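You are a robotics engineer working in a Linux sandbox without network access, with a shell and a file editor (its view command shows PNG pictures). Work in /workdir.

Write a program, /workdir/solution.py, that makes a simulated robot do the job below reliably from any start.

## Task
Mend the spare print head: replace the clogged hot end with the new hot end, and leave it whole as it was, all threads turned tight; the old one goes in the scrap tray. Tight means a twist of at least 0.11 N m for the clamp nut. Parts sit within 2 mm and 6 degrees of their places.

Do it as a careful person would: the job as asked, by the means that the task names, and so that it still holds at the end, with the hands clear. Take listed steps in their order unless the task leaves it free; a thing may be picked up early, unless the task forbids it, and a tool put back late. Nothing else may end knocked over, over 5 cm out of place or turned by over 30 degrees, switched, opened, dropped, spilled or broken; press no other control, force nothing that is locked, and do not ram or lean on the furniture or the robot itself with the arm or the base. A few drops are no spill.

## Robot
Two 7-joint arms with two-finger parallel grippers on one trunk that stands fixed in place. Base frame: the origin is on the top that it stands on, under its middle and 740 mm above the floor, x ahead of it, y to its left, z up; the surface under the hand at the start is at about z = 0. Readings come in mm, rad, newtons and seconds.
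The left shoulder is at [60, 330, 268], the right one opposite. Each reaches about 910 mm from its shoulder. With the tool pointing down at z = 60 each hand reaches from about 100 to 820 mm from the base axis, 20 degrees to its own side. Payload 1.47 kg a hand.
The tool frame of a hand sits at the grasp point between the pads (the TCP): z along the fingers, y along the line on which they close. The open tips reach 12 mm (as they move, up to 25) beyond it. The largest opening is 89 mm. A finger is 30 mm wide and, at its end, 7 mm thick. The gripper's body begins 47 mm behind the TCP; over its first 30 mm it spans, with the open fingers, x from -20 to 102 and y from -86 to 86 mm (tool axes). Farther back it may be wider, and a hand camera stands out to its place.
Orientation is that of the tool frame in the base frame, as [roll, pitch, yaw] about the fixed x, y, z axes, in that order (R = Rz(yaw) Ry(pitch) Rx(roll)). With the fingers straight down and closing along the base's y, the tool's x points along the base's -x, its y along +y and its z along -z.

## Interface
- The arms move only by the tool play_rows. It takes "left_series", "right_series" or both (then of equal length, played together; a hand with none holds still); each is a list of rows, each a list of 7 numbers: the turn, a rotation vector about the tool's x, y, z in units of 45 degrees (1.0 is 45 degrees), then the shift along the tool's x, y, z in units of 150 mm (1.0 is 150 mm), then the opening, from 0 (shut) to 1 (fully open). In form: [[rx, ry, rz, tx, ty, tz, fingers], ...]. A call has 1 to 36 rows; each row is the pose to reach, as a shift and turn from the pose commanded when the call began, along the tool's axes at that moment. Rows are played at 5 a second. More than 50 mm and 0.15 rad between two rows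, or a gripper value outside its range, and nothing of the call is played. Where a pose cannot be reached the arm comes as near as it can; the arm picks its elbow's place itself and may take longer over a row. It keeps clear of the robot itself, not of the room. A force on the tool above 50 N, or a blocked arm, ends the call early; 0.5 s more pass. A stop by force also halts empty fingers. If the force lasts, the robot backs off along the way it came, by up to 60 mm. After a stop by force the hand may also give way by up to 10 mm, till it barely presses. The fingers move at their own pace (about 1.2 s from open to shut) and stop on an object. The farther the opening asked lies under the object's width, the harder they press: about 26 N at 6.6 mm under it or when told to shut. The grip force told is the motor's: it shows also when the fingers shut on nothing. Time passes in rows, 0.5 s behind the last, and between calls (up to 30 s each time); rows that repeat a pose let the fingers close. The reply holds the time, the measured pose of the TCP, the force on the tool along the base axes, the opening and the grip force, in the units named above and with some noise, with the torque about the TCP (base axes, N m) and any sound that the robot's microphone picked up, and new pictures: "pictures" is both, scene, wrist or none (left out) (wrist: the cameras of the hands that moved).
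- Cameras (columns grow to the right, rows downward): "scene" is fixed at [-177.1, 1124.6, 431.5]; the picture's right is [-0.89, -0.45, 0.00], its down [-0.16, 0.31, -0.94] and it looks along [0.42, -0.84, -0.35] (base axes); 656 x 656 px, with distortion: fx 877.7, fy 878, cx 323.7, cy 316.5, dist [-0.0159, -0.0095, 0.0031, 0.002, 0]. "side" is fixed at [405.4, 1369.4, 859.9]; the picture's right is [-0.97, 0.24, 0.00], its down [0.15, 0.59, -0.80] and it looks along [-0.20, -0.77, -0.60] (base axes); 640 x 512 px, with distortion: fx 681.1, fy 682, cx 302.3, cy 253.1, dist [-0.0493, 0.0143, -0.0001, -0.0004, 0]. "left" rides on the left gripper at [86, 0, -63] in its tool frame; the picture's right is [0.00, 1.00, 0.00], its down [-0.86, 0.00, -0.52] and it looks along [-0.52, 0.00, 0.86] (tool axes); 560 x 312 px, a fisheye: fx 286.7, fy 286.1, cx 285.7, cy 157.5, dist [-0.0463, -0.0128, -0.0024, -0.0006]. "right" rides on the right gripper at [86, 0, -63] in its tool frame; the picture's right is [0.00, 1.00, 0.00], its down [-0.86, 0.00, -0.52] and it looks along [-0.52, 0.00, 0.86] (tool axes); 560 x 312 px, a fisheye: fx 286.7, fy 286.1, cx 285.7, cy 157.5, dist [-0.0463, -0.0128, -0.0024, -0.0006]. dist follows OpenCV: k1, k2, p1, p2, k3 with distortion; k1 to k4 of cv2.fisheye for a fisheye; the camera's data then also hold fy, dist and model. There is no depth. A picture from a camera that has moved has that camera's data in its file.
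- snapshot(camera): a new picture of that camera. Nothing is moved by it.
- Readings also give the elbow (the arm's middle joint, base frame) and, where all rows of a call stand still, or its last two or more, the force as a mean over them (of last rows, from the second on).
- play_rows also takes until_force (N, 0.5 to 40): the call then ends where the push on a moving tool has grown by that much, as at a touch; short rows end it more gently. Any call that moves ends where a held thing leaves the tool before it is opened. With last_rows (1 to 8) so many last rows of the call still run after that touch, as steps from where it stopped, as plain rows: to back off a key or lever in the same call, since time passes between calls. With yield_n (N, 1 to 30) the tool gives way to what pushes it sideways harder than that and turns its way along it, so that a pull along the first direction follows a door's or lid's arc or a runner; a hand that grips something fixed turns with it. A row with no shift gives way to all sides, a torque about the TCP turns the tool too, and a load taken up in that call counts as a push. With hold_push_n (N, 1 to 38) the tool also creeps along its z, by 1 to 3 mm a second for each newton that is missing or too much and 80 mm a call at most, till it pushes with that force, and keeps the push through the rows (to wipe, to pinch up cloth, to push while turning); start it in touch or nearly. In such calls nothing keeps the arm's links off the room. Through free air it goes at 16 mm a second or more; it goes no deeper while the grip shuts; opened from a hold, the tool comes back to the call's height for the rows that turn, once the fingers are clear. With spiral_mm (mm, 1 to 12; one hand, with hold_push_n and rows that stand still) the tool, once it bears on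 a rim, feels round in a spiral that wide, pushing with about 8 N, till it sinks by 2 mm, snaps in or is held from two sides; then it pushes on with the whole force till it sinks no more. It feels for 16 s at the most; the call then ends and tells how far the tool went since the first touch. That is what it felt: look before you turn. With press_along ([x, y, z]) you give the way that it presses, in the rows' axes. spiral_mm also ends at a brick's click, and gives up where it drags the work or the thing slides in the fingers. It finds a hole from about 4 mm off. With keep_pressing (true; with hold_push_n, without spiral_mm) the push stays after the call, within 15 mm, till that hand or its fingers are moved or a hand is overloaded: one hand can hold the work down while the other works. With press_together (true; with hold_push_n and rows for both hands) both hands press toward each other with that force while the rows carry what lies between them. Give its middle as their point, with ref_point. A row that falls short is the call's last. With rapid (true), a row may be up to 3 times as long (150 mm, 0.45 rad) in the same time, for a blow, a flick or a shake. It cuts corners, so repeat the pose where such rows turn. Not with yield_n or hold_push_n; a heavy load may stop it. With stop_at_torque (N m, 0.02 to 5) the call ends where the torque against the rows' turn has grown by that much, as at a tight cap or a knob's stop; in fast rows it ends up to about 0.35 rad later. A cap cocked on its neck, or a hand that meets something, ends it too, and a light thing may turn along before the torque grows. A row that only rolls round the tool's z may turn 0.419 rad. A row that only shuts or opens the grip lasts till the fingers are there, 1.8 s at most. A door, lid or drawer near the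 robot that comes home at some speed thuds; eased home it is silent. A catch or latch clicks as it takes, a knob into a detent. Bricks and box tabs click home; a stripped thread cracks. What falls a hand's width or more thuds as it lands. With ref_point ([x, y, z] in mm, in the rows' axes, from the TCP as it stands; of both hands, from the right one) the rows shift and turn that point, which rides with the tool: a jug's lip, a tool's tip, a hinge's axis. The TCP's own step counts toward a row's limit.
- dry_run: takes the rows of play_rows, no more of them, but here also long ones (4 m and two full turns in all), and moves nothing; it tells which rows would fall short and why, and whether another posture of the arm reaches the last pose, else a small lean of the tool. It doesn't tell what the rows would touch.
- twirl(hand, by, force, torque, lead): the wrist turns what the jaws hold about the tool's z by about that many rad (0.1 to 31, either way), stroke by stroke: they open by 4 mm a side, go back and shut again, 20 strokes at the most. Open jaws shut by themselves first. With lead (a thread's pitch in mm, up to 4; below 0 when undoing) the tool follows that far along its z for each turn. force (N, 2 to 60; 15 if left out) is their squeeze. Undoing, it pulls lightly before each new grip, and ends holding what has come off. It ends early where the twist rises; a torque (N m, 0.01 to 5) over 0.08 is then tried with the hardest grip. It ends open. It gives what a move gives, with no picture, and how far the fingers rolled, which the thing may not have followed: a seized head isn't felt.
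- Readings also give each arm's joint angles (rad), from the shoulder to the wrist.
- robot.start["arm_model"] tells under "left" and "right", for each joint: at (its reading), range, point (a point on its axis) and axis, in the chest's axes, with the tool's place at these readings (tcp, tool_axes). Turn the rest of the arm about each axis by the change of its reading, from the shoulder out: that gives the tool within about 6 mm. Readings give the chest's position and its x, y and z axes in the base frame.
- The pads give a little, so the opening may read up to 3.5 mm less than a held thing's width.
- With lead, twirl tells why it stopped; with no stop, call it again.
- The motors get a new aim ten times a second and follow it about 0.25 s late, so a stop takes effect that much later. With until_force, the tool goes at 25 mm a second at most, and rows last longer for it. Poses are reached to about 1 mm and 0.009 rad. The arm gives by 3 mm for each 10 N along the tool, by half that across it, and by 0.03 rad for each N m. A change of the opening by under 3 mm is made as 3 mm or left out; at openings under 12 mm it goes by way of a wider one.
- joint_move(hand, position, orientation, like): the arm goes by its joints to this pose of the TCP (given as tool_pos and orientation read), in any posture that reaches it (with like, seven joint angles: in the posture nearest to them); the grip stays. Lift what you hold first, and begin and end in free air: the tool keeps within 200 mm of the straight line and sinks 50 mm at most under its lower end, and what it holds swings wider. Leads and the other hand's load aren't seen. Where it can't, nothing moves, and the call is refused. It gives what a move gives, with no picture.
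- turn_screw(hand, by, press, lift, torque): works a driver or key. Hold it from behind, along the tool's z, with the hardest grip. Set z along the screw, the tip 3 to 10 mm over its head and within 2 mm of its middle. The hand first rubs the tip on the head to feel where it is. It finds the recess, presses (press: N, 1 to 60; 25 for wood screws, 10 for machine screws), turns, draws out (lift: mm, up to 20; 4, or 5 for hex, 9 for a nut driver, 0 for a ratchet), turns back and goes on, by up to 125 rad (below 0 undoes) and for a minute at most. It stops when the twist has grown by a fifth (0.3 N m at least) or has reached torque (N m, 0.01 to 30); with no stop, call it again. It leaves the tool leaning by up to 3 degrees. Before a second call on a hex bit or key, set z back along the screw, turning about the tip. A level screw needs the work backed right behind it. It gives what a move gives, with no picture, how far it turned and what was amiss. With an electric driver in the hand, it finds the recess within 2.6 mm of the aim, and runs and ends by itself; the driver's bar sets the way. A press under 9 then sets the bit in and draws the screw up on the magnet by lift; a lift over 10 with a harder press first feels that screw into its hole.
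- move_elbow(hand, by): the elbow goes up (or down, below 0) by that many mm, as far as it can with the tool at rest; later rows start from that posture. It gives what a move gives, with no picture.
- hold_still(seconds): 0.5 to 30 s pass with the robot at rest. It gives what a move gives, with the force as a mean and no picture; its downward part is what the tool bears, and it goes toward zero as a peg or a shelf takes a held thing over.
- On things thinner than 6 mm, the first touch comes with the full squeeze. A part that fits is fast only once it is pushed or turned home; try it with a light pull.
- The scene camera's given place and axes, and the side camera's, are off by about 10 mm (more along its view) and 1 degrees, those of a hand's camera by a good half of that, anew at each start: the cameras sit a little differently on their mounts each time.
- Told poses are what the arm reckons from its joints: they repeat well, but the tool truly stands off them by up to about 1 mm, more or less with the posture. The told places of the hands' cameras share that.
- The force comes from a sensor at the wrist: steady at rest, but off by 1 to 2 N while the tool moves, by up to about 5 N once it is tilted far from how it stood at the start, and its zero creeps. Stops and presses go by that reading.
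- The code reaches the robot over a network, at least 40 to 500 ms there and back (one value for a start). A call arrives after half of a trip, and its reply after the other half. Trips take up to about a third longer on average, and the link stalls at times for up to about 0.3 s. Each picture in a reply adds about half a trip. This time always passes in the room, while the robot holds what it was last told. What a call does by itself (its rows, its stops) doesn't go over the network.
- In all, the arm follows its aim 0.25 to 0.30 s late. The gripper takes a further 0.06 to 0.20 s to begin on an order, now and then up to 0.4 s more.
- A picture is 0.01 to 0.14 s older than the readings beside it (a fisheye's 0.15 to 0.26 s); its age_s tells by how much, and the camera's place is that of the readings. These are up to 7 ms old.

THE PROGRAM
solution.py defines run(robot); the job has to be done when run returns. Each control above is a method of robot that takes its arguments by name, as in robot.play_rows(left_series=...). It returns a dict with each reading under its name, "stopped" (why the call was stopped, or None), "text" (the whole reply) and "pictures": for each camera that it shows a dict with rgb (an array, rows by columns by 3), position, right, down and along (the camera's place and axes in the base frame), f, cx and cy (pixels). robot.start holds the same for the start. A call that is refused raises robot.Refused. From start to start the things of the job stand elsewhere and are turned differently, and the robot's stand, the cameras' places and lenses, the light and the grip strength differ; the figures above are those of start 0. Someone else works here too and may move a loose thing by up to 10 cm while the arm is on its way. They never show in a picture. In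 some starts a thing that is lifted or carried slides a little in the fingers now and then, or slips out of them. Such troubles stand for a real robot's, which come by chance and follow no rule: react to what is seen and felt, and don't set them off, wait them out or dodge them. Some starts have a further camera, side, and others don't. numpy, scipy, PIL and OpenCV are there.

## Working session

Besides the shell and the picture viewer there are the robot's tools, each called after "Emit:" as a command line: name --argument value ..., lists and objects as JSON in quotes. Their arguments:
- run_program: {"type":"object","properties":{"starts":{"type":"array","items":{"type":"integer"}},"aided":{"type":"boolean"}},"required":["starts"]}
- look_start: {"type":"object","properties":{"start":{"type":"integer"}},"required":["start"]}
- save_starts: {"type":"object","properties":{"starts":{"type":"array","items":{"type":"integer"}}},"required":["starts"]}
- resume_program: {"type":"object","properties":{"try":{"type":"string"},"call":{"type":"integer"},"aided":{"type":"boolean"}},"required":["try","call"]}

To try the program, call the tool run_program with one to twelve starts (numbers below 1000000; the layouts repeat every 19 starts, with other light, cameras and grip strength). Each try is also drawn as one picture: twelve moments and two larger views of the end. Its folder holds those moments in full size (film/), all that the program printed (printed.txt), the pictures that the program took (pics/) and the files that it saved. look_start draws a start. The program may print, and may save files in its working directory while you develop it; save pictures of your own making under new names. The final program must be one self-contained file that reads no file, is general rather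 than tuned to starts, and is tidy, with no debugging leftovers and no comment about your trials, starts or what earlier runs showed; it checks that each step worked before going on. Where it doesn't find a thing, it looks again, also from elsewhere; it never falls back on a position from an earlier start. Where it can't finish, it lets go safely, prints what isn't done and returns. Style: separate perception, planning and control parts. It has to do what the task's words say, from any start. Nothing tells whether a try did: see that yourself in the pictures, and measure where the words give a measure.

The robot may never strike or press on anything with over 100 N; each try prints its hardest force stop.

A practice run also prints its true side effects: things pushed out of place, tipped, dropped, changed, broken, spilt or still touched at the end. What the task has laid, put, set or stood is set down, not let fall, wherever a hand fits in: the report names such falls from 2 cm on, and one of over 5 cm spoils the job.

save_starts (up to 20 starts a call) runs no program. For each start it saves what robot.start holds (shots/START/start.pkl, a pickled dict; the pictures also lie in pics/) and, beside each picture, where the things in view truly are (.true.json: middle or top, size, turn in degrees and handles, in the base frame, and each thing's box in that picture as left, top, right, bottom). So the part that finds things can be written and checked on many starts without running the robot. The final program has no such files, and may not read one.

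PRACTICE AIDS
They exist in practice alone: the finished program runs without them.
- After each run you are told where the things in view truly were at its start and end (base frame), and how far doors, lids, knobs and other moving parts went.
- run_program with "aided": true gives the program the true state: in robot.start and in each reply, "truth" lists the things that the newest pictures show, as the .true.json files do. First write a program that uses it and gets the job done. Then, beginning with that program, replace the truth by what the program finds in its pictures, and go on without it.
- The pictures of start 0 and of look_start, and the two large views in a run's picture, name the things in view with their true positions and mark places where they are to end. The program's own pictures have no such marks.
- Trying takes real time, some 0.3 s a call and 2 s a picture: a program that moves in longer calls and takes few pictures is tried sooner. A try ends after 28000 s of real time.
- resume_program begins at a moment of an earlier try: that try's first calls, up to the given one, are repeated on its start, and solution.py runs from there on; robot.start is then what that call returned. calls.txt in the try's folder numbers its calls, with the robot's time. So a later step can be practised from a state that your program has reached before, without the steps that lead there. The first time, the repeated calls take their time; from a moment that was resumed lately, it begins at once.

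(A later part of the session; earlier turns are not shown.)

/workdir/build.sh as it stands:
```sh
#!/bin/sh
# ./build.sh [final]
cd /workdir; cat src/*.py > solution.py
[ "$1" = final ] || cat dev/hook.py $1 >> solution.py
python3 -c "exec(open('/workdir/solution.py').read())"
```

View /workdir/runs/040_start1108/film.png

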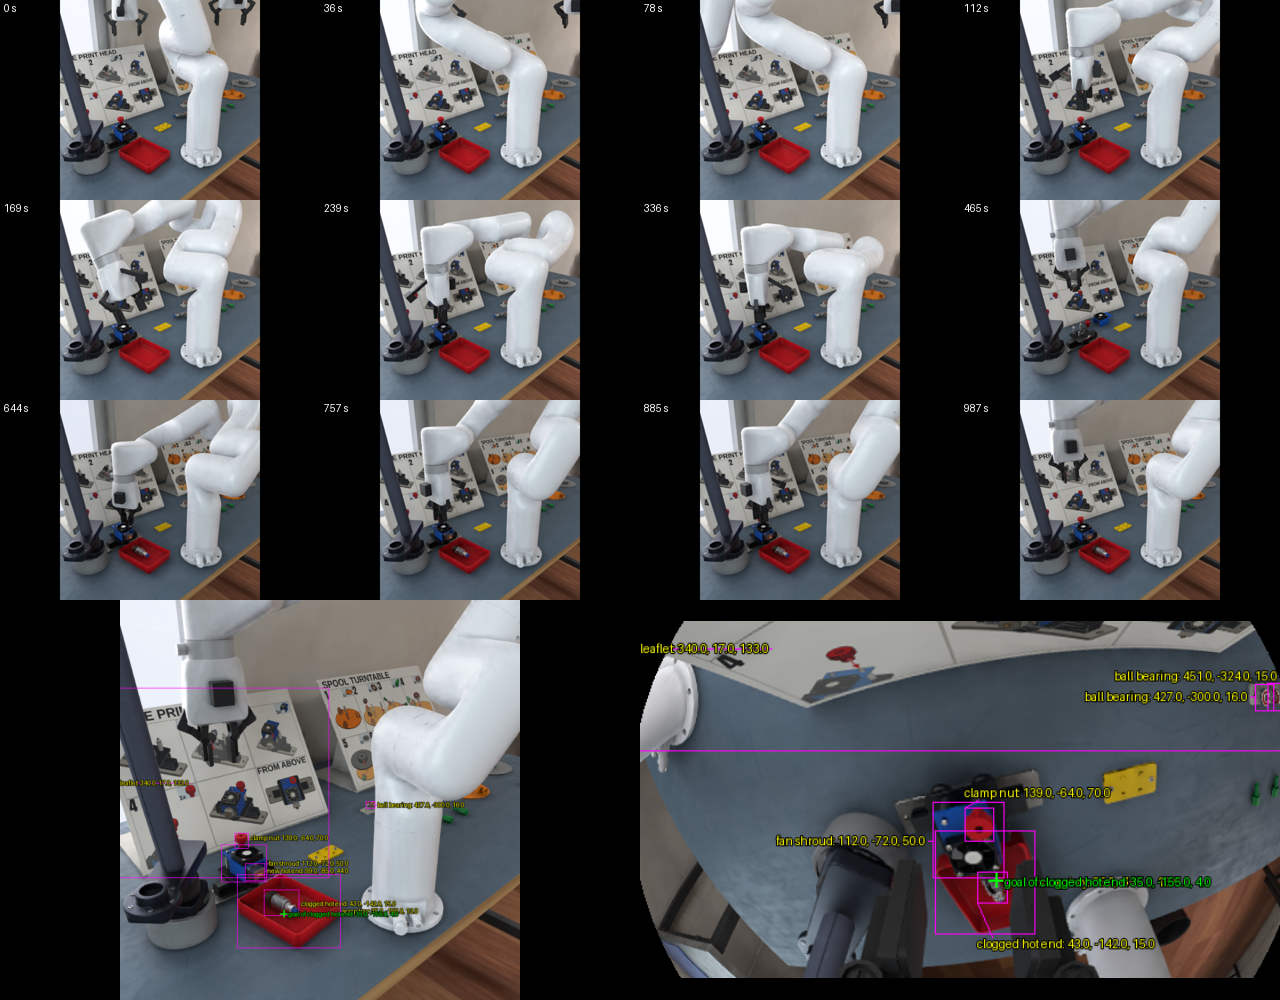

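Emit:
run_program --starts '[1112,1113,1114,1115,1116,1117,1118,1119,1120,1121,1122,1123]' --aided false

```text
start 1112: the program ran to its end; ended at 843 s after 413 calls; force stops 0; side effects: none; picture: runs/041_start1112/film.png
truly, at the start (base frame, mm): new hot end middle [338.0, 214.0, 11.0], turned 96.0 degrees; fan shroud middle [228.0, 270.0, 50.0], turned -90.0 degrees; clamp nut middle [253.0, 256.0, 70.0], turned -90.0 degrees; clogged hot end middle [209.0, 270.0, 44.0], turned -90.0 degrees; scrap top [133.0, 184.0, 4.0], turned -102.0 degrees; leaflet middle [505.0, 291.0, 133.0], turned -89.0 degrees; ball bearing middle [290.0, -114.0, 16.0], turned -90.0 degrees; ball bearing middle [289.0, -148.0, 15.0], turned 0.0 degrees; ball bearing middle [289.0, -188.0, 15.0], turned 0.0 degrees; ball bearing middle [289.0, -228.0, 15.0], turned 0.0 degrees; scrap tray middle [133.0, 184.0, 13.0], turned -102.0 degrees; axle pin middle [141.0, -130.0, 7.0], turned -170.0 degrees
truly, at the end (base frame, mm): new hot end middle [209.0, 270.0, 44.0], turned -90.0 degrees; fan shroud middle [228.0, 270.0, 50.0], turned -90.0 degrees; clamp nut middle [253.0, 256.0, 70.0], turned 22.0 degrees; clogged hot end middle [134.0, 185.0, 15.0], turned -163.0 degrees; scrap top [133.0, 184.0, 4.0], turned -102.0 degrees; scrap tray middle [133.0, 184.0, 13.0], turned -102.0 degrees; leaflet middle [505.0, 291.0, 133.0], turned -89.0 degrees; ball bearing middle [290.0, -114.0, 16.0], turned -90.0 degrees; axle pin middle [141.0, -130.0, 7.0], turned -170.0 degrees; platter middle [260.0, -580.0, 11.0], turned -90.0 degrees

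start 1113: the program ran to its end; ended at 930 s after 418 calls; force stops 0; side effects: none; picture: runs/041_start1113/film.png
truly, at the start (base frame, mm): new hot end middle [238.0, 272.0, 11.0], turned -47.0 degrees; fan shroud middle [228.0, 370.0, 50.0], turned -90.0 degrees; clamp nut middle [253.0, 356.0, 70.0], turned -90.0 degrees; clogged hot end middle [209.0, 370.0, 44.0], turned -90.0 degrees; scrap top [230.0, 570.0, 4.0], turned -87.0 degrees; ball bearing middle [290.0, -14.0, 16.0], turned -90.0 degrees; ball bearing middle [289.0, -48.0, 15.0], turned 0.0 degrees; ball bearing middle [289.0, -88.0, 15.0], turned 0.0 degrees; ball bearing middle [289.0, -128.0, 15.0], turned 0.0 degrees; scrap tray middle [230.0, 570.0, 13.0], turned -87.0 degrees; axle pin middle [141.0, -30.0, 7.0], turned -170.0 degrees; leaflet middle [479.0, -280.0, 133.0], turned -90.0 degrees; axle pin middle [141.0, -90.0, 7.0], turned -175.0 degrees; axle pin middle [142.0, -150.0, 7.0], turned -180.0 degrees
truly, at the end (base frame, mm): new hot end middle [209.0, 370.0, 44.0], turned -90.0 degrees; fan shroud middle [228.0, 370.0, 50.0], turned -90.0 degrees; clamp nut middle [253.0, 356.0, 70.0], turned -16.0 degrees; clogged hot end middle [231.0, 571.0, 15.0], turned 1.0 degrees; scrap top [230.0, 570.0, 4.0], turned -87.0 degrees; leaflet middle [403.0, 442.0, 133.0], turned -90.0 degrees; scrap tray middle [230.0, 570.0, 13.0], turned -87.0 degrees; ball bearing middle [290.0, -14.0, 16.0], turned -90.0 degrees; axle pin middle [141.0, -30.0, 7.0], turned -170.0 degrees; ball bearing middle [289.0, -48.0, 15.0], turned 0.0 degrees; ball bearing middle [289.0, -88.0, 15.0], turned 0.0 degrees; platter middle [260.0, -480.0, 11.0], turned -90.0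 degrees; axle pin middle [141.0, -90.0, 7.0], turned -175.0 degrees

start 1114: the program ran to its end; ended at 886 s after 465 calls; force stops 0; side effects: none; picture: runs/041_start1114/film.png
truly, at the start (base frame, mm): new hot end middle [18.0, 179.0, 11.0], turned 64.0 degrees; fan shroud middle [228.0, 370.0, 50.0], turned -90.0 degrees; clamp nut middle [253.0, 356.0, 70.0], turned -90.0 degrees; clogged hot end middle [209.0, 370.0, 44.0], turned -90.0 degrees; scrap top [230.0, 570.0, 4.0], turned -87.0 degrees; ball bearing middle [290.0, -14.0, 16.0], turned -90.0 degrees; ball bearing middle [289.0, -48.0, 15.0], turned 0.0 degrees; ball bearing middle [289.0, -88.0, 15.0], turned 0.0 degrees; ball bearing middle [289.0, -128.0, 15.0], turned 0.0 degrees; axle pin middle [141.0, -30.0, 7.0], turned -170.0 degrees; leaflet middle [441.0, 419.0, 133.0], turned -79.0 degrees; scrap tray middle [230.0, 570.0, 13.0], turned -87.0 degrees; axle pin middle [141.0, -90.0, 7.0], turned -175.0 degrees; leaflet middle [479.0, -280.0, 133.0], turned -90.0 degrees
truly, at the end (base frame, mm): new hot end middle [210.0, 370.0, 44.0], turned -90.0 degrees; fan shroud middle [228.0, 370.0, 50.0], turned -91.0 degrees; clamp nut middle [253.0, 356.0, 70.0], turned 59.0 degrees; clogged hot end middle [235.0, 569.0, 15.0], turned 3.0 degrees; scrap top [230.0, 570.0, 4.0], turned -87.0 degrees; leaflet middle [441.0, 419.0, 133.0], turned -79.0 degrees; scrap tray middle [230.0, 570.0, 13.0], turned -87.0 degrees; ball bearing middle [290.0, -14.0, 16.0], turned -90.0 degrees; ball bearing middle [289.0, -48.0, 15.0], turned 0.0 degrees; leaflet middle [479.0, -280.0, 133.0], turned -90.0 degrees; platter middle [260.0, -480.0, 11.0], turned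 -90.0 degrees; axle pin middle [141.0, -30.0, 7.0], turned -170.0 degrees

start 1115: the program ran to its end; ended at 914 s after 434 calls; force stops 0; side effects: none; picture: runs/041_start1115/film.png
truly, at the start (base frame, mm): new hot end middle [274.0, 343.0, 11.0], turned 47.0 degrees; fan shroud middle [228.0, 270.0, 50.0], turned -90.0 degrees; clamp nut middle [253.0, 256.0, 70.0], turned -90.0 degrees; clogged hot end middle [209.0, 270.0, 44.0], turned -90.0 degrees; scrap top [230.0, 470.0, 4.0], turned -87.0 degrees; leaflet middle [467.0, 298.0, 133.0], turned -81.0 degrees; scrap tray middle [230.0, 470.0, 13.0], turned -87.0 degrees; ball bearing middle [290.0, -114.0, 16.0], turned -90.0 degrees; ball bearing middle [289.0, -148.0, 15.0], turned 0.0 degrees; ball bearing middle [289.0, -188.0, 15.0], turned 0.0 degrees
truly, at the end (base frame, mm): new hot end middle [209.0, 270.0, 44.0], turned -90.0 degrees; fan shroud middle [228.0, 270.0, 50.0], turned -90.0 degrees; clamp nut middle [253.0, 256.0, 70.0], turned 60.0 degrees; clogged hot end middle [229.0, 469.0, 15.0], turned 4.0 degrees; scrap top [230.0, 470.0, 4.0], turned -87.0 degrees; leaflet middle [467.0, 298.0, 133.0], turned -81.0 degrees; scrap tray middle [230.0, 470.0, 13.0], turned -87.0 degrees; ball bearing middle [290.0, -114.0, 16.0], turned -90.0 degrees; ball bearing middle [289.0, -148.0, 15.0], turned 0.0 degrees; axle pin middle [141.0, -130.0, 7.0], turned -170.0 degrees; platter middle [260.0, -580.0, 11.0], turned -90.0 degrees; ball bearing middle [289.0, -188.0, 15.0], turned 0.0 degrees

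start 1116: the program ran to its end; ended at 896 s after 446 calls; force stops 0; side effects: none; picture: runs/041_start1116/film.png
truly, at the start (base frame, mm): new hot end middle [141.0, 140.0, 11.0], turned -3.0 degrees; fan shroud middle [228.0, 270.0, 50.0], turned -90.0 degrees; clamp nut middle [253.0, 256.0, 70.0], turned -90.0 degrees; clogged hot end middle [209.0, 270.0, 44.0], turned -90.0 degrees; scrap top [230.0, 470.0, 4.0], turned -87.0 degrees; leaflet middle [447.0, 289.0, 133.0], turned -76.0 degrees; ball bearing middle [290.0, -114.0, 16.0], turned -90.0 degrees; ball bearing middle [289.0, -148.0, 15.0], turned 0.0 degrees; ball bearing middle [289.0, -188.0, 15.0], turned 0.0 degrees; scrap tray middle [230.0, 470.0, 13.0], turned -87.0 degrees; ball bearing middle [289.0, -228.0, 15.0], turned 0.0 degrees; leaflet middle [479.0, -380.0, 133.0], turned -90.0 degrees; axle pin middle [141.0, -130.0, 7.0], turned -170.0 degrees
truly, at the end (base frame, mm): new hot end middle [210.0, 270.0, 44.0], turned -90.0 degrees; fan shroud middle [228.0, 269.0, 50.0], turned -90.0 degrees; clamp nut middle [253.0, 256.0, 70.0], turned 38.0 degrees; clogged hot end middle [229.0, 469.0, 15.0], turned 3.0 degrees; scrap top [230.0, 470.0, 4.0], turned -87.0 degrees; leaflet middle [447.0, 289.0, 133.0], turned -76.0 degrees; scrap tray middle [230.0, 470.0, 13.0], turned -87.0 degrees; ball bearing middle [290.0, -114.0, 16.0], turned -90.0 degrees; ball bearing middle [289.0, -148.0, 15.0], turned 0.0 degrees; axle pin middle [141.0, -130.0, 7.0], turned -170.0 degrees; platter middle [260.0, -580.0, 11.0], turned -90.0 degrees; ball bearing middle [289.0, -188.0, 15.0], turned 0.0 degrees

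start 1117: the program ran to its end; ended at 969 s after 472 calls; force stops 0; side effects: none; picture: runs/041_start1117/film.png
truly, at the start (base frame, mm): new hot end middle [237.0, 64.0, 11.0], turned -5.0 degrees; fan shroud middle [122.0, 80.0, 50.0], turned 90.0 degrees; clamp nut middle [97.0, 94.0, 70.0], turned 90.0 degrees; clogged hot end middle [141.0, 80.0, 44.0], turned 90.0 degrees; scrap top [120.0, -120.0, 4.0], turned 93.0 degrees; axle pin middle [209.0, 480.0, 7.0], turned 10.0 degrees; axle pin middle [209.0, 540.0, 7.0], turned 5.0 degrees; axle pin middle [209.0, 600.0, 7.0], turned 0.0 degrees
truly, at the end (base frame, mm): new hot end middle [141.0, 80.0, 44.0], turned 90.0 degrees; fan shroud middle [122.0, 80.0, 50.0], turned 90.0 degrees; clamp nut middle [97.0, 94.0, 70.0], turned 161.0 degrees; clogged hot end middle [121.0, -121.0, 15.0], turned 153.0 degrees; scrap top [120.0, -120.0, 4.0], turned 93.0 degrees; leaflet middle [-164.0, 58.0, 133.0], turned 90.0 degrees; scrap tray middle [120.0, -120.0, 13.0], turned 93.0 degrees; ball bearing middle [60.0, 464.0, 16.0], turned 90.0 degrees; ball bearing middle [61.0, 498.0, 15.0], turned 180.0 degrees; axle pin middle [209.0, 480.0, 7.0], turned 10.0 degrees

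start 1118: the program ran to its end; ended at 833 s after 423 calls; force stops 0; side effects: none; picture: runs/041_start1118/film.png
truly, at the start (base frame, mm): new hot end middle [286.0, 204.0, 11.0], turned -33.0 degrees; fan shroud middle [228.0, 320.0, 50.0], turned -90.0 degrees; clamp nut middle [253.0, 306.0, 70.0], turned -90.0 degrees; clogged hot end middle [209.0, 320.0, 44.0], turned -90.0 degrees; scrap top [230.0, 520.0, 4.0], turned -87.0 degrees; leaflet middle [500.0, 389.0, 133.0], turned -92.0 degrees; scrap tray middle [230.0, 520.0, 13.0], turned -87.0 degrees; ball bearing middle [290.0, -64.0, 16.0], turned -90.0 degrees; ball bearing middle [289.0, -98.0, 15.0], turned 0.0 degrees; ball bearing middle [289.0, -138.0, 15.0], turned 0.0 degrees; ball bearing middle [289.0, -178.0, 15.0], turned 0.0 degrees; leaflet middle [479.0, -330.0, 133.0], turned -90.0 degrees
truly, at the end (base frame, mm): new hot end middle [209.0, 320.0, 44.0], turned -90.0 degrees; fan shroud middle [228.0, 320.0, 50.0], turned -90.0 degrees; clamp nut middle [253.0, 306.0, 70.0], turned 118.0 degrees; clogged hot end middle [226.0, 520.0, 15.0], turned 3.0 degrees; scrap top [230.0, 520.0, 4.0], turned -87.0 degrees; leaflet middle [500.0, 389.0, 133.0], turned -92.0 degrees; scrap tray middle [230.0, 520.0, 13.0], turned -87.0 degrees; ball bearing middle [290.0, -64.0, 16.0], turned -90.0 degrees; platter middle [260.0, -530.0, 11.0], turned -90.0 degrees; ball bearing middle [289.0, -98.0, 15.0], turned 0.0 degrees; axle pin middle [141.0, -80.0, 7.0], turned -170.0 degrees

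start 1119: the program ran to its end; ended at 937 s after 419 calls; force stops 0; side effects: none; picture: runs/041_start1119/film.png
truly, at the start (base frame, mm): new hot end middle [157.0, 155.0, 11.0], turned -115.0 degrees; fan shroud middle [228.0, 270.0, 50.0], turned -90.0 degrees; clamp nut middle [253.0, 256.0, 70.0], turned -90.0 degrees; clogged hot end middle [209.0, 270.0, 44.0], turned -90.0 degrees; scrap top [230.0, 470.0, 4.0], turned -87.0 degrees; leaflet middle [453.0, 266.0, 133.0], turned -74.0 degrees; ball bearing middle [290.0, -114.0, 16.0], turned -90.0 degrees; ball bearing middle [289.0, -148.0, 15.0], turned 0.0 degrees; ball bearing middle [289.0, -188.0, 15.0], turned 0.0 degrees; scrap tray middle [230.0, 470.0, 13.0], turned -87.0 degrees
truly, at the end (base frame, mm): new hot end middle [209.0, 270.0, 44.0], turned -90.0 degrees; fan shroud middle [228.0, 270.0, 50.0], turned -90.0 degrees; clamp nut middle [253.0, 256.0, 70.0], turned -38.0 degrees; clogged hot end middle [234.0, 470.0, 15.0], turned -177.0 degrees; scrap top [230.0, 470.0, 4.0], turned -87.0 degrees; leaflet middle [453.0, 266.0, 133.0], turned -74.0 degrees; scrap tray middle [230.0, 470.0, 13.0], turned -87.0 degrees; leaflet middle [479.0, -380.0, 133.0], turned -90.0 degrees; ball bearing middle [290.0, -114.0, 16.0], turned -90.0 degrees; axle pin middle [141.0, -130.0, 7.0], turned -170.0 degrees; ball bearing middle [289.0, -148.0, 15.0], turned 0.0 degrees; platter middle [260.0, -580.0, 11.0], turned -90.0 degrees; turntable base middle [210.0, -380.0, 30.0], turned -90.0 degrees; axle pin middle [141.0, -190.0, 7.0], turned -175.0 degrees; ball bearing middle [289.0, -188.0, 15.0], turned 0.0 degrees

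start 1120: the program ran to its end; ended at 907 s after 445 calls; force stops 0; side effects: none; picture: runs/041_start1120/film.png
truly, at the start (base frame, mm): new hot end middle [220.0, 137.0, 11.0], turned -67.0 degrees; fan shroud middle [122.0, 80.0, 50.0], turned 90.0 degrees; clamp nut middle [97.0, 94.0, 70.0], turned 90.0 degrees; clogged hot end middle [141.0, 80.0, 44.0], turned 90.0 degrees; scrap top [120.0, -120.0, 4.0], turned 93.0 degrees; axle pin middle [209.0, 480.0, 7.0], turned 10.0 degrees; axle pin middle [209.0, 540.0, 7.0], turned 5.0 degrees; axle pin middle [209.0, 600.0, 7.0], turned 0.0 degrees; ball bearing middle [60.0, 464.0, 16.0], turned 90.0 degrees; ball bearing middle [61.0, 498.0, 15.0], turned 180.0 degrees; ball bearing middle [61.0, 538.0, 15.0], turned 180.0 degrees
truly, at the end (base frame, mm): new hot end middle [140.0, 80.0, 44.0], turned 90.0 degrees; fan shroud middle [122.0, 80.0, 50.0], turned 90.0 degrees; clamp nut middle [97.0, 94.0, 70.0], turned -23.0 degrees; clogged hot end middle [119.0, -121.0, 15.0], turned -147.0 degrees; scrap top [120.0, -120.0, 4.0], turned 93.0 degrees; scrap tray middle [120.0, -120.0, 13.0], turned 93.0 degrees; leaflet middle [-155.0, 3.0, 133.0], turned 90.0 degrees

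start 1121: the program ran to its end; ended at 998 s after 476 calls; force stops 0; side effects: none; picture: runs/041_start1121/film.png
truly, at the start (base frame, mm): new hot end middle [319.0, 323.0, 11.0], turned 154.0 degrees; fan shroud middle [228.0, 370.0, 50.0], turned -90.0 degrees; clamp nut middle [253.0, 356.0, 70.0], turned -90.0 degrees; clogged hot end middle [209.0, 370.0, 44.0], turned -90.0 degrees; scrap top [230.0, 570.0, 4.0], turned -87.0 degrees; leaflet middle [479.0, -280.0, 133.0], turned -90.0 degrees; scrap tray middle [230.0, 570.0, 13.0], turned -87.0 degrees; ball bearing middle [290.0, -14.0, 16.0], turned -90.0 degrees; ball bearing middle [289.0, -48.0, 15.0], turned 0.0 degrees; ball bearing middle [289.0, -88.0, 15.0], turned 0.0 degrees; ball bearing middle [289.0, -128.0, 15.0], turned 0.0 degrees; leaflet middle [497.0, 333.0, 133.0], turned -93.0 degrees
truly, at the end (base frame, mm): new hot end middle [209.0, 370.0, 44.0], turned -90.0 degrees; fan shroud middle [228.0, 370.0, 50.0], turned -90.0 degrees; clamp nut middle [253.0, 356.0, 70.0], turned 89.0 degrees; clogged hot end middle [229.0, 570.0, 15.0], turned 3.0 degrees; scrap top [230.0, 570.0, 4.0], turned -87.0 degrees; leaflet middle [497.0, 333.0, 133.0], turned -93.0 degrees; scrap tray middle [230.0, 570.0, 13.0], turned -87.0 degrees; leaflet middle [479.0, -280.0, 133.0], turned -90.0 degrees; ball bearing middle [290.0, -14.0, 16.0], turned -90.0 degrees; ball bearing middle [289.0, -48.0, 15.0], turned 0.0 degrees; axle pin middle [141.0, -30.0, 7.0], turned -170.0 degrees

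start 1122: the program ran to its end; ended at 863 s after 451 calls; force stops 0; side effects: none; picture: runs/041_start1122/film.png
truly, at the start (base frame, mm): new hot end middle [196.0, 146.0, 11.0], turned 154.0 degrees; fan shroud middle [228.0, 370.0, 50.0], turned -90.0 degrees; clamp nut middle [253.0, 356.0, 70.0], turned -90.0 degrees; clogged hot end middle [209.0, 370.0, 44.0], turned -90.0 degrees; scrap top [230.0, 570.0, 4.0], turned -87.0 degrees; ball bearing middle [290.0, -14.0, 16.0], turned -90.0 degrees; ball bearing middle [289.0, -48.0, 15.0], turned 0.0 degrees; ball bearing middle [289.0, -88.0, 15.0], turned 0.0 degrees; ball bearing middle [289.0, -128.0, 15.0], turned 0.0 degrees; leaflet middle [479.0, -280.0, 133.0], turned -90.0 degrees; axle pin middle [141.0, -30.0, 7.0], turned -170.0 degrees; scrap tray middle [230.0, 570.0, 13.0], turned -87.0 degrees; axle pin middle [141.0, -90.0, 7.0], turned -175.0 degrees; axle pin middle [142.0, -150.0, 7.0], turned -180.0 degrees
truly, at the end (base frame, mm): new hot end middle [210.0, 370.0, 44.0], turned -90.0 degrees; fan shroud middle [228.0, 370.0, 50.0], turned -90.0 degrees; clamp nut middle [253.0, 356.0, 70.0], turned 45.0 degrees; clogged hot end middle [230.0, 569.0, 15.0], turned 3.0 degrees; scrap top [230.0, 570.0, 4.0], turned -87.0 degrees; leaflet middle [448.0, 431.0, 133.0], turned -101.0 degrees; scrap tray middle [230.0, 570.0, 13.0], turned -87.0 degrees; ball bearing middle [290.0, -14.0, 16.0], turned -90.0 degrees; platter middle [260.0, -480.0, 11.0], turned -90.0 degrees; leaflet middle [479.0, -280.0, 133.0], turned -90.0 degrees; ball bearing middle [289.0, -48.0, 15.0], turned 0.0 degrees; axle pin middle [141.0, -30.0, 7.0], turned -170.0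 degrees

start 1123: the program ran to its end; ended at 1022 s after 531 calls; force stops 0; side effects: none; picture: runs/041_start1123/film.png
truly, at the start (base frame, mm): new hot end middle [362.0, -245.0, 11.0], turned 88.0 degrees; fan shroud middle [112.0, -143.0, 50.0], turned -45.0 degrees; clamp nut middle [139.0, -135.0, 70.0], turned -45.0 degrees; clogged hot end middle [99.0, -156.0, 44.0], turned -45.0 degrees; scrap top [2.0, -187.0, 4.0], turned -92.0 degrees; leaflet middle [353.0, -9.0, 133.0], turned -46.0 degrees; ball bearing middle [427.0, -371.0, 16.0], turned -45.0 degrees; ball bearing middle [451.0, -395.0, 15.0], turned 45.0 degrees; ball bearing middle [479.0, -423.0, 15.0], turned 45.0 degrees; axle pin middle [333.0, -487.0, 7.0], turned -125.0 degrees; ball bearing middle [507.0, -452.0, 15.0], turned 45.0 degrees; axle pin middle [376.0, -529.0, 7.0], turned -130.0 degrees; axle pin middle [418.0, -572.0, 7.0], turned -135.0 degrees; turntable base middle [558.0, -615.0, 30.0], turned -45.0 degrees; leaflet middle [749.0, -425.0, 133.0], turned -45.0 degrees
truly, at the end (base frame, mm): new hot end middle [99.0, -156.0, 44.0], turned -45.0 degrees; fan shroud middle [112.0, -143.0, 50.0], turned -45.0 degrees; clamp nut middle [139.0, -135.0, 70.0], turned -22.0 degrees; clogged hot end middle [1.0, -188.0, 15.0], turned -2.0 degrees; scrap top [2.0, -187.0, 4.0], turned -92.0 degrees; leaflet middle [353.0, -9.0, 133.0], turned -46.0 degrees; scrap tray middle [2.0, -187.0, 13.0], turned -92.0 degrees; ball bearing middle [427.0, -371.0, 16.0], turned -45.0 degrees; ball bearing middle [451.0, -395.0, 15.0], turned 45.0 degrees; axle pin middle [418.0, -572.0, 7.0], turned -135.0 degrees; axle pin middle [376.0,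 -529.0, 7.0], turned -130.0 degrees; ball bearing middle [507.0, -452.0, 15.0], turned 45.0 degrees; ball bearing middle [479.0, -423.0, 15.0], turned 45.0 degrees; axle pin middle [333.0, -487.0, 7.0], turned -125.0 degrees; turntable base middle [558.0, -615.0, 30.0], turned -45.0 degrees
```

```bash
cd /workdir; cmp solution.py dev/final_040.py && echo same; for d in runs/040_* runs/041_*; do echo "$d printed $(wc -c < $d/printed.txt) snaps $(grep -c snapshot $d/calls.txt) rows $(grep -c play_rows $d/calls.txt) joint $(grep -c joint_move $d/calls.txt) pics $(ls $d/pics/*.png | wc -l)"; done; ls runs/041_start1123/pics | head -20; cat runs/041_start1123/pics/$(ls runs/041_start1123/pics | grep json | tail -1); grep -v "joint_move$\|play_rows$\|hold_still$\|snapshot$" runs/041_start1123/calls.txt | head
```

```text
same
runs/040_start1100 printed 0 snaps 46 rows 247 joint 100 pics 50
runs/040_start1101 printed 0 snaps 45 rows 247 joint 96 pics 49
runs/040_start1102 printed 0 snaps 49 rows 255 joint 101 pics 53
runs/040_start1103 printed 0 snaps 45 rows 242 joint 124 pics 49
runs/040_start1104 printed 0 snaps 42 rows 239 joint 128 pics 46
runs/040_start1105 printed 0 snaps 43 rows 237 joint 93 pics 47
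runs/040_start1106 printed 0 snaps 46 rows 243 joint 128 pics 50
runs/040_start1107 printed 0 snaps 49 rows 254 joint 98 pics 53
runs/040_start1108 printed 0 snaps 42 rows 237 joint 150 pics 46
runs/040_start1109 printed 0 snaps 45 rows 276 joint 93 pics 49
runs/040_start1110 printed 0 snaps 48 rows 248 joint 98 pics 52
runs/040_start1111 printed 0 snaps 43 rows 239 joint 97 pics 47
runs/041_start1112 printed 0 snaps 43 rows 241 joint 86 pics 47
runs/041_start1113 printed 0 snaps 43 rows 239 joint 93 pics 47
runs/041_start1114 printed 0 snaps 46 rows 245 joint 128 pics 50
runs/041_start1115 printed 0 snaps 46 rows 246 joint 96 pics 50
runs/041_start1116 printed 0 snaps 46 rows 250 joint 104 pics 50
runs/041_start1117 printed 0 snaps 45 rows 278 joint 104 pics 49
runs/041_start1118 printed 0 snaps 43 rows 241 joint 96 pics 47
runs/041_start1119 printed 0 snaps 43 rows 237 joint 96 pics 47
runs/041_start1120 printed 0 snaps 48 rows 246 joint 103 pics 52
runs/041_start1121 printed 0 snaps 52 rows 265 joint 107 pics 56
runs/041_start1122 printed 0 snaps 43 rows 238 joint 127 pics 47
runs/041_start1123 printed 0 snaps 48 rows 238 joint 187 pics 52
000_left.json
000_left.png
000_right.json
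000_right.png
000_scene.json
000_scene.png
000_side.json
000_side.png
014_right.json
014_right.png
018_right.json
018_right.png
023_right.json
023_right.png
026_right.json
026_right.png
041_left.json
041_left.png
047_left.json
047_left.png
{"position": [150.5, -221.5, 191.0], "right": [-0.9932, -0.1168, 0.001], "down": [-0.0995, 0.8502, 0.517], "along": [-0.0612, 0.5132, -0.856], "f": 286.7, "cx": 285.7, "cy": 157.5, "fy": 286.1, "dist": [-0.0463, -0.0128, -0.0024, -0.0006], "model": "fisheye", "age_s": 0.197}
```

```bash
cd /workdir; cat > dev/seq.py <<'EOF'
import sys,glob,json,numpy as np
for d in sorted(sum((glob.glob(f'/workdir/runs/{a}_*') for a in sys.argv[1:]),[])):
    fs=[f for f in sorted(glob.glob(d+'/pics/*.json')) if not f.split('/')[-1].startswith('000')]
    J=[(int(f.split('/')[-1][:3]),json.load(open(f))) for f in fs]
    # the first long gap between pictures is the unscrewing
    ns=np.array([n for n,_ in J]); k=int(np.argmax(np.diff(ns)>32))
    out=[]
    for n,j in J[k+1:]:
        z=j['position'][2]; tilt=abs(np.arccos(-j['along'][2])-0.543)
        if z>255: out.append('%d:H%.0f'%(n,z))
    print(d[-4:],len(J),k+1,len(J)-k-1,' '.join(out))
EOF
python3 dev/seq.py 040 041
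```

```text
1100 46 18 28 
1101 45 17 28 
1102 49 18 31 
1103 45 18 27 
1104 42 17 25 
1105 43 18 25 
1106 46 18 28 252:H325
1107 49 18 31 
1108 42 17 25 
1109 45 17 28 
1110 48 18 30 
1111 43 18 25 
1112 43 18 25 
1113 43 18 25 
1114 46 18 28 
1115 46 18 28 
1116 46 18 28 
1117 45 17 28 
1118 43 18 25 
1119 43 18 25 
1120 48 17 31 302:H326
1121 52 18 34 
1122 43 18 25 
1123 48 17 31 400:H271 414:H297
```

```bash
cd /workdir; cat > dev/around.py <<'EOF'
import sys,glob,cv2,numpy as np
rows=[]
for a in sys.argv[1:]:
    s,n=a.split(':'); n=int(n)
    fs=[f for f in sorted(glob.glob(f'/workdir/runs/04*_start{s}/pics/*.png')) if not f.split('/')[-1].startswith('000')]
    ns=[int(f.split('/')[-1][:3]) for f in fs]; k=ns.index(n); ims=[]
    for f,m in list(zip(fs,ns))[k-2:k+4]:
        im=cv2.imread(f); im=(255*(im/255.)**.75).astype(np.uint8); cv2.putText(im,f'{s} call {m}',(5,20),0,.6,(0,255,255),2); ims.append(im)
    rows+=[np.hstack(ims[:3]),np.hstack(ims[3:])]
cv2.imwrite('/workdir/v/a.png',np.vstack(rows))
EOF
python3 dev/around.py 1106:252 1120:302 1123:400
```

```text
(no output)
```

View /workdir/v/a.png

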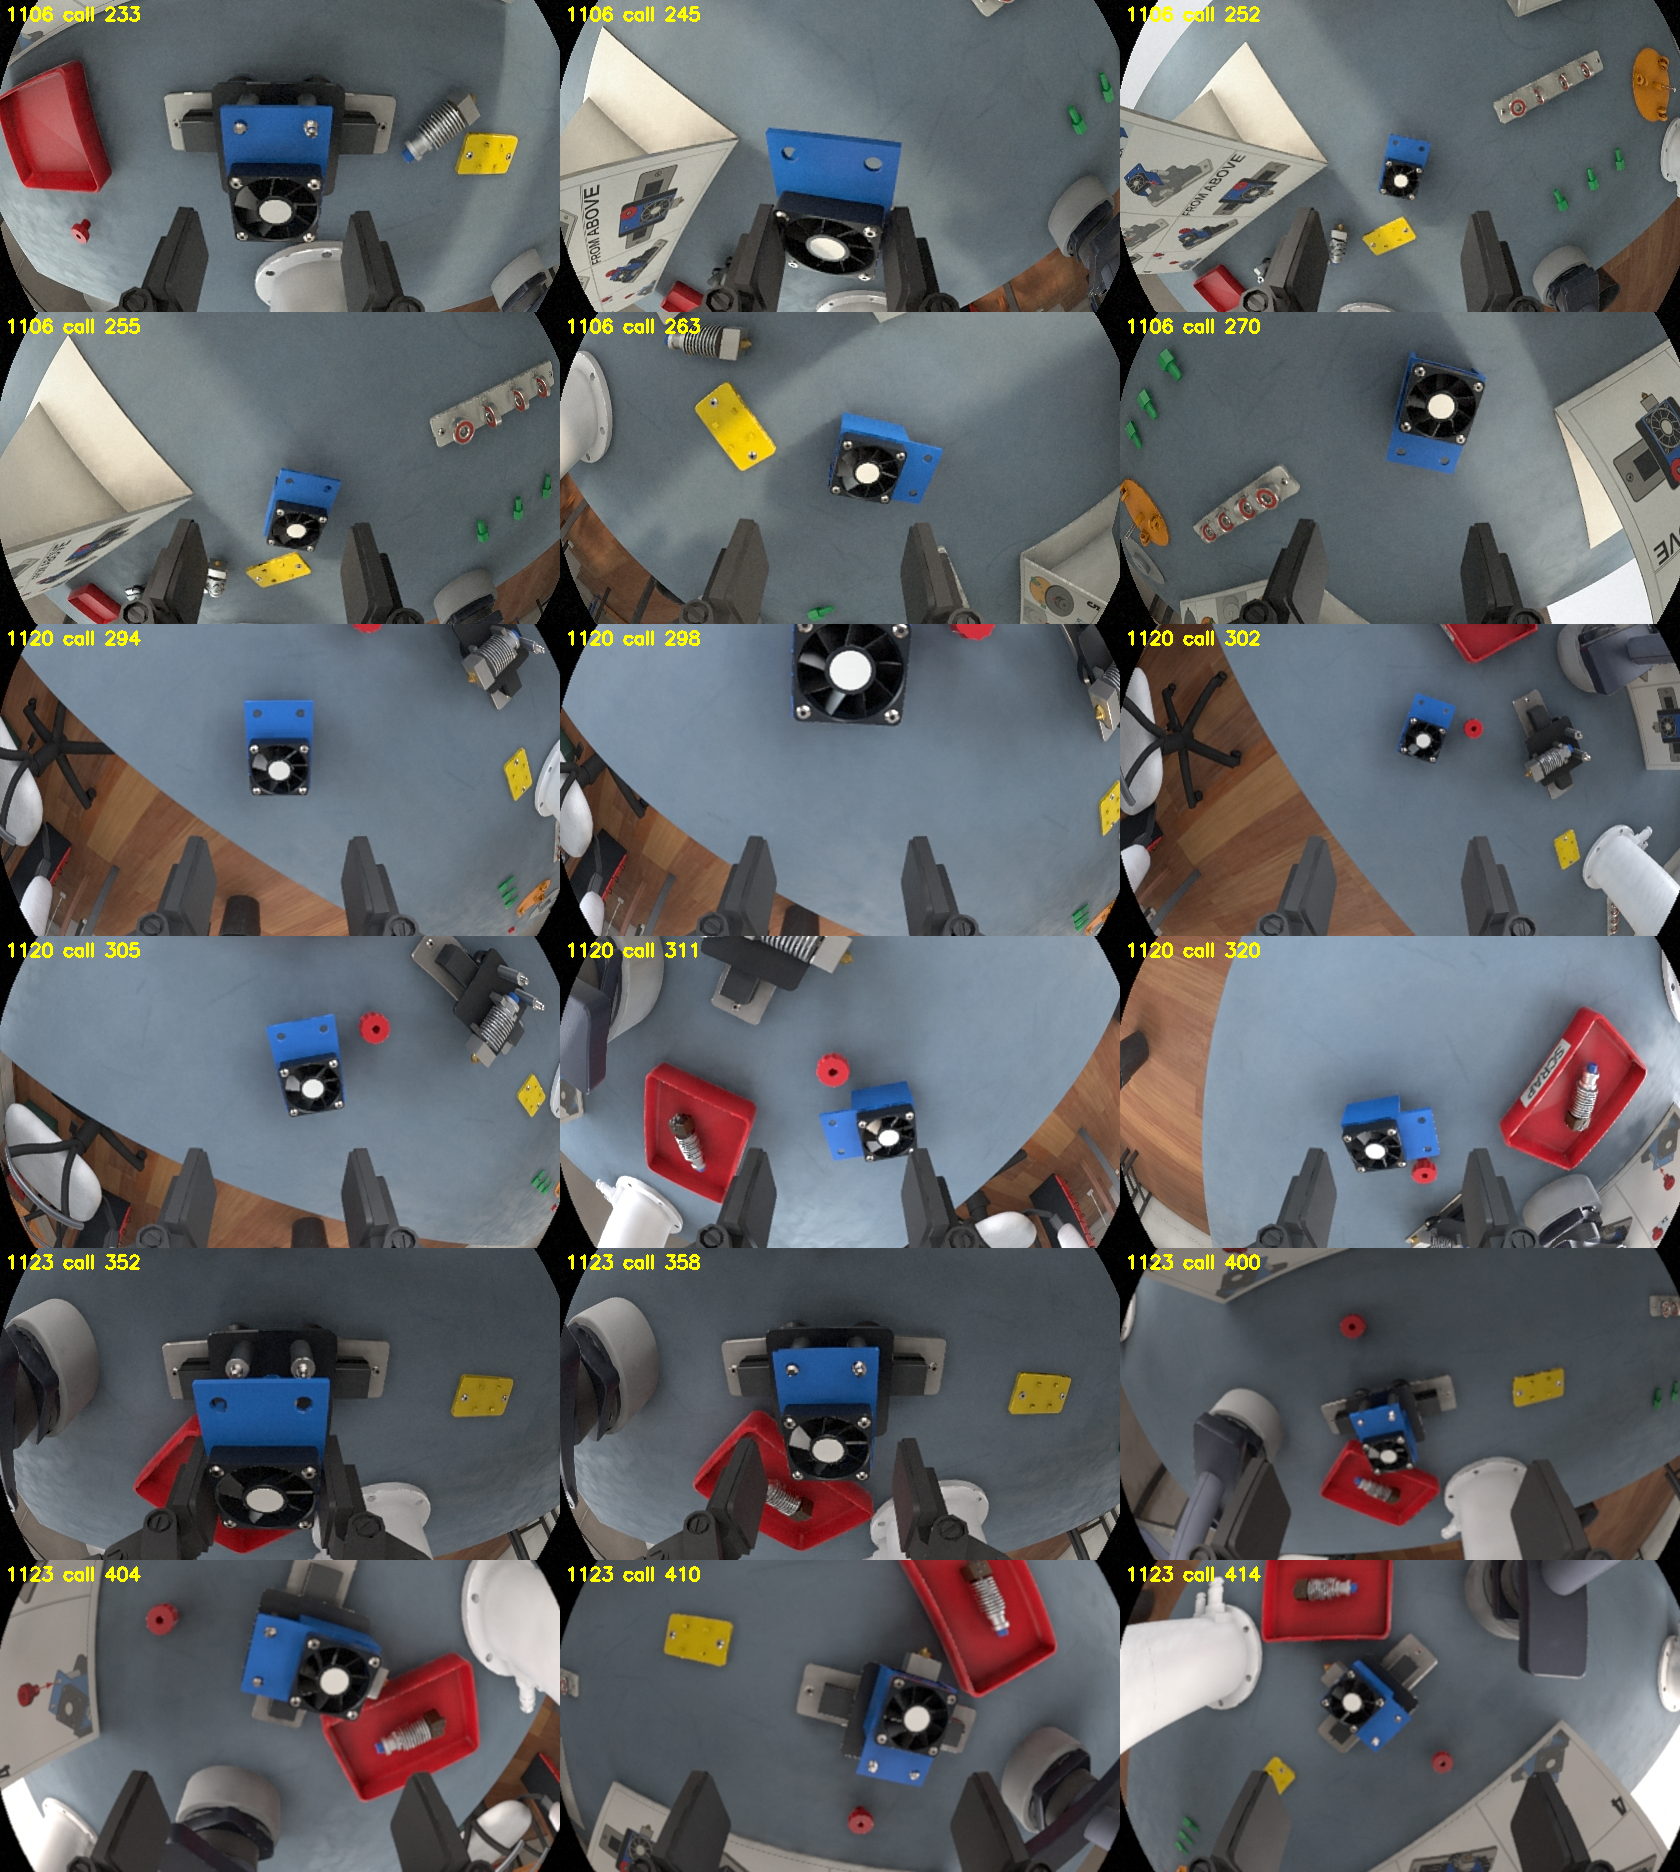

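```bash
cd /workdir; ls runs/041_start1123/pics | grep png | tail -18 | tr '\n' ' '; sed -n 355,402p runs/041_start1123/calls.txt | awk '{printf "%s:%s:%s ", $1,$2,substr($4,1,1)}'; ./build.sh
```

```text
323_right.png 330_right.png 336_right.png 339_right.png 349_right.png 352_right.png 358_right.png 400_left.png 404_left.png 410_left.png 414_left.png 431_left.png 442_left.png 447_left.png 450_left.png 462_left.png 465_left.png 583_left.png 355:645.0:j 356:646.2:h 357:646.4:s 358:648.2:j 359:649.6:j 360:650.8:h 361:651.0:s 362:653.1:j 363:654.6:j 364:656.0:j 365:657.5:j 366:659.7:j 367:661.0:j 368:662.4:j 369:664.0:j 370:665.3:j 371:667.1:j 372:668.4:j 373:669.6:h 374:669.8:s 375:671.7:j 376:673.1:j 377:674.6:j 378:676.0:j 379:677.4:j 380:678.8:j 381:680.2:j 382:681.6:j 383:683.0:j 384:684.2:h 385:684.4:s 386:687.6:p 387:689.2:j 388:690.4:h 389:690.6:s 390:694.3:p 391:695.5:h 392:695.7:s 393:697.7:p 394:700.2:p 395:701.7:p 396:704.0:p 397:705.7:p 398:708.8:j 399:711.5:j 400:712.5:j 401:713.5:j 402:714.7:h 
```

Emit:
run_program --starts '[1123]' --aided true

```text
start 1123: the program ran to its end; ended at 946 s after 475 calls; force stops 0; side effects: none; picture: runs/042_start1123/film.png
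truly, at the start (base frame, mm): new hot end middle [362.0, -245.0, 11.0], turned 88.0 degrees; fan shroud middle [112.0, -143.0, 50.0], turned -45.0 degrees; clamp nut middle [139.0, -135.0, 70.0], turned -45.0 degrees; clogged hot end middle [99.0, -156.0, 44.0], turned -45.0 degrees; scrap top [2.0, -187.0, 4.0], turned -92.0 degrees; leaflet middle [353.0, -9.0, 133.0], turned -46.0 degrees; ball bearing middle [427.0, -371.0, 16.0], turned -45.0 degrees; ball bearing middle [451.0, -395.0, 15.0], turned 45.0 degrees; ball bearing middle [479.0, -423.0, 15.0], turned 45.0 degrees; axle pin middle [333.0, -487.0, 7.0], turned -125.0 degrees; ball bearing middle [507.0, -452.0, 15.0], turned 45.0 degrees; axle pin middle [376.0, -529.0, 7.0], turned -130.0 degrees; axle pin middle [418.0, -572.0, 7.0], turned -135.0 degrees; turntable base middle [558.0, -615.0, 30.0], turned -45.0 degrees; leaflet middle [749.0, -425.0, 133.0], turned -45.0 degrees
truly, at the end (base frame, mm): new hot end middle [98.0, -156.0, 44.0], turned -45.0 degrees; fan shroud middle [112.0, -143.0, 50.0], turned -45.0 degrees; clamp nut middle [139.0, -135.0, 70.0], turned 9.0 degrees; clogged hot end middle [1.0, -188.0, 15.0], turned -2.0 degrees; scrap top [2.0, -187.0, 4.0], turned -92.0 degrees; leaflet middle [353.0, -9.0, 133.0], turned -46.0 degrees; scrap tray middle [2.0, -187.0, 13.0], turned -92.0 degrees; ball bearing middle [427.0, -371.0, 16.0], turned -45.0 degrees; ball bearing middle [451.0, -395.0, 15.0], turned 45.0 degrees
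calls 475 pics 42 real 749 cpu 57 MB 367
```

```bash
cd /workdir; sed -n 300,350p runs/041_start1123/calls.txt | awk '{printf "%s:%s:%s ", $1,$2,substr($4,1,1)}'; echo; python3 dev/sum.py 042 | cut -c1-400; awk '/shift_part clamp_nut/{n++} n==2' runs/042_start1123/log.txt | head -24 | cut -c1-230; grep -n "blocked\|REFUSED\|another posture\|out of reach" runs/042_start1123/log.txt | cut -c1-300 | head
```

```text
300:557.2:p 301:558.5:j 302:559.7:j 303:560.9:h 304:561.0:s 305:563.1:p 306:564.3:h 307:564.5:s 308:566.3:p 309:571.6:p 310:573.1:p 311:574.8:p 312:576.0:h 313:576.2:s 314:578.0:p 315:579.5:p 316:581.4:j 317:583.3:j 318:585.2:j 319:588.2:j 320:589.7:j 321:591.0:j 322:592.4:j 323:597.0:j 324:598.5:j 325:599.9:j 326:602.1:j 327:603.6:j 328:605.0:j 329:606.4:j 330:608.6:j 331:610.2:j 332:611.5:j 333:612.8:j 334:614.1:j 335:615.4:j 336:620.0:j 337:621.3:j 338:622.7:j 339:624.2:j 340:625.6:j 341:626.9:j 342:628.3:j 343:629.7:j 344:631.1:j 345:632.5:j 346:633.6:h 347:633.8:s 348:636.2:j 349:637.5:j 350:638.7:h 
1123 low6 uinf u3.62 17:change_hands  i[[0.04,-0.03,0.51,-0.0,0.61,-0.07],pic31] i[[0.5,-0.52,0.2,-0.82,-0.79,0.21],pic36] i[[0.03,-0.0,0.07,-0.18,0.36,-0.0],pic41]
shift_part clamp_nut  -> None 
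 pick clamp_nut -> None 
  reach_for clamp_nut -> [(0.00 0.00 0.00 | 0.0 0.0 -60.0),(0.00 0.00 38.50 | 180.0 0.0 0.0)] 
   #325 t583 p3 [103.7, -152.1, 140.0] yaw 45 w 58.0 F [1.0, 0.5, -0.2] Mz 0.02 q [2.6, -0.7, -0.9, 2.7, 2.5, -1.0, -1.7]  err [-0.1, 0.2, 0.0]
   #326 t585 p2 [103.7, -152.2, 139.9] yaw 45 w 31.2 F [1.0, 0.6, -0.3] Mz 0.02 q [2.6, -0.7, -0.9, 2.7, 2.5, -1.0, -1.7]  err [-0.1, 0.1, -0.1]
   travel [1476] [clamp_nut] -> 10 q [1.96, -0.75, -0.83, 2.76, -0.62, 1.04, -2.02]
    #328 joint_move REFUSED it found no way there; nothing moved
  home_in clamp_nut (0.00 0.00 38.50 | 180.0 0.0 -60.0) -> True 
   spot pic37  -> S (180.53 -70.33 0.00 | 0.0 0.0 -90.8) sup 0.92
   #347 t620 p4 {'until': 8}[180.6, -71.3, 74.1] yaw -151 w 31.2 F [0.5, 0.4, 0.0] Mz 0.02 q [2.0, -0.5, -1.0, 2.8, -0.7, 0.7, -2.0]  err [0.1, -1.0, 0.6]
   spot pic38  -> S (180.34 -70.27 0.00 | 0.0 0.0 -90.4) sup 0.73
   #350 t623 p2 {'until': 8}[180.2, -71.2, 50.9] yaw -150 w 31.2 F [0.7, 0.5, -0.1] Mz 0.03 q [2.1, -0.4, -1.1, 2.9, -0.7, 0.6, -2.0]  err [-0.1, -0.9, 0.4]
   #351 t626 p9 {'until': 5}[180.4, -71.0, 38.6] yaw -150 w 31.2 F [0.6, 0.3, 0.1] Mz 0.02 q [2.1, -0.4, -1.2, 2.9, -0.7, 0.5, -2.1]  err [0.1, -0.7, 0.1]
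  shut_on clamp_nut -> True 
   #352 t627 p2 [180.4, -71.0, 38.6] yaw -150 w 21.2 F [0.6, 0.4, 0.3] Mz 0.02 q [2.1, -0.4, -1.2, 2.9, -0.7, 0.5, -2.1]  err [0.1, -0.7, 0.1]
  #353 t630 p8 {'until': 15}[180.7, -70.6, 59.1] yaw -150 w 21.2 F [0.7, 0.5, -0.1] Mz 0.01 q [2.1, -0.5, -1.1, 2.8, -0.7, 0.7, -2.0]  err [0.4, -0.3, 0.6]
  #354 t632 p5 [180.8, -70.1, 139.8] yaw -150 w 21.2 F [1.1, 0.7, -0.1] Mz 0.02 q [2.0, -0.7, -0.8, 2.8, -0.6, 1.0, -2.0]  err [0.5, 0.2, -0.2]
 fit_nut clamp_nut -> True 
  reach_over_nut  -> [(0.00 0.00 38.50 | 180.0 0.0 180.0),2.60] 
   travel [90] [print_head] -> 9 q [2.26, -1.54, -0.96, 2.9, -0.97, 1.68, -1.86]
  sits_well pic39 -> True 
   measure_held pic39 -> True [-0.07, -0.35, -0.06, 0.07, -0.2, -0.0] sup 0.16
  insert clamp_nut (23.00 -14.00 59.00 | 0.0 0.0 180.0) -> (112.77 -140.55 0.31 | -0.0 -0.0 44.6) 
   #359 t642 p3 [139.4, -135.4, 125.3] yaw -135 w 21.2 F [0.6, 0.5, 0.0] Mz 0.03 q [2.2, -1.5, -1.0, 2.9, -1.0, 1.6, -1.9]  err [-0.4, 0.1, -0.3]
216:    #245 joint_move REFUSED it found no way there; nothing moved
300:    #328 joint_move REFUSED it found no way there; nothing moved
```

```bash
cd /workdir; ./build.sh final; cmp solution.py dev/final_040.py && echo same; python3 dev/seq.py 035 036; python3 dev/sum.py 035 | grep -o "^[0-9]* \|[a-z_]*!Slipped([^ ]* [a-z]* [a-z]* [a-z]* [a-z]*\|[a-z_]*!Askew" | tr '\n' ' '
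```

```text
same
t221 120 18 102 251:H326 280:H340 321:H326 365:H326 466:H326 478:H268 490:H310 498:H268 533:H340 548:H268 555:H267 568:H326 581:H311 587:H267 601:H325 614:H310 620:H268 649:H326 658:H268 665:H267
t222 69 18 51 
t223 72 18 54 
t224 74 17 57 284:H326 293:H268 299:H268
t225 69 18 51 
t226 70 18 52 
t227 68 17 51 
t228 72 18 54 
t229 87 18 69 290:H325 301:H268 307:H298
t230 68 17 51 
t231 88 18 70 283:H326 294:H268 300:H268
t232 69 18 51 
1000 43 18 25 
1001 43 18 25 
1002 43 18 25 
1003 57 17 40 328:H326 333:H326 343:H272 348:H272 353:H325 362:H272 367:H272 391:H326 400:H272 405:H272
1004 43 18 25 
1005 43 18 25 
1006 42 17 25 
1007 46 18 28 
1008 49 18 31 
1009 16 1 15 19:H470 24:H470 30:H470 45:H470 51:H470 59:H276 94:H276
1010 43 18 25 
1011 57 18 39 356:H326 367:H303 374:H273 377:H325 385:H303 392:H273 421:H326 432:H303 437:H272
221  travel!Slipped('the fan shroud slipped out travel!Slipped('the new hot end slipped travel!Slipped('the new hot end slipped 222  223  224  pick!Slipped('the new hot end slipped 225  226  227  228  229  travel!Slipped('the new hot end slipped 230  231  pick!Slipped('the new hot end slipped 232  
```

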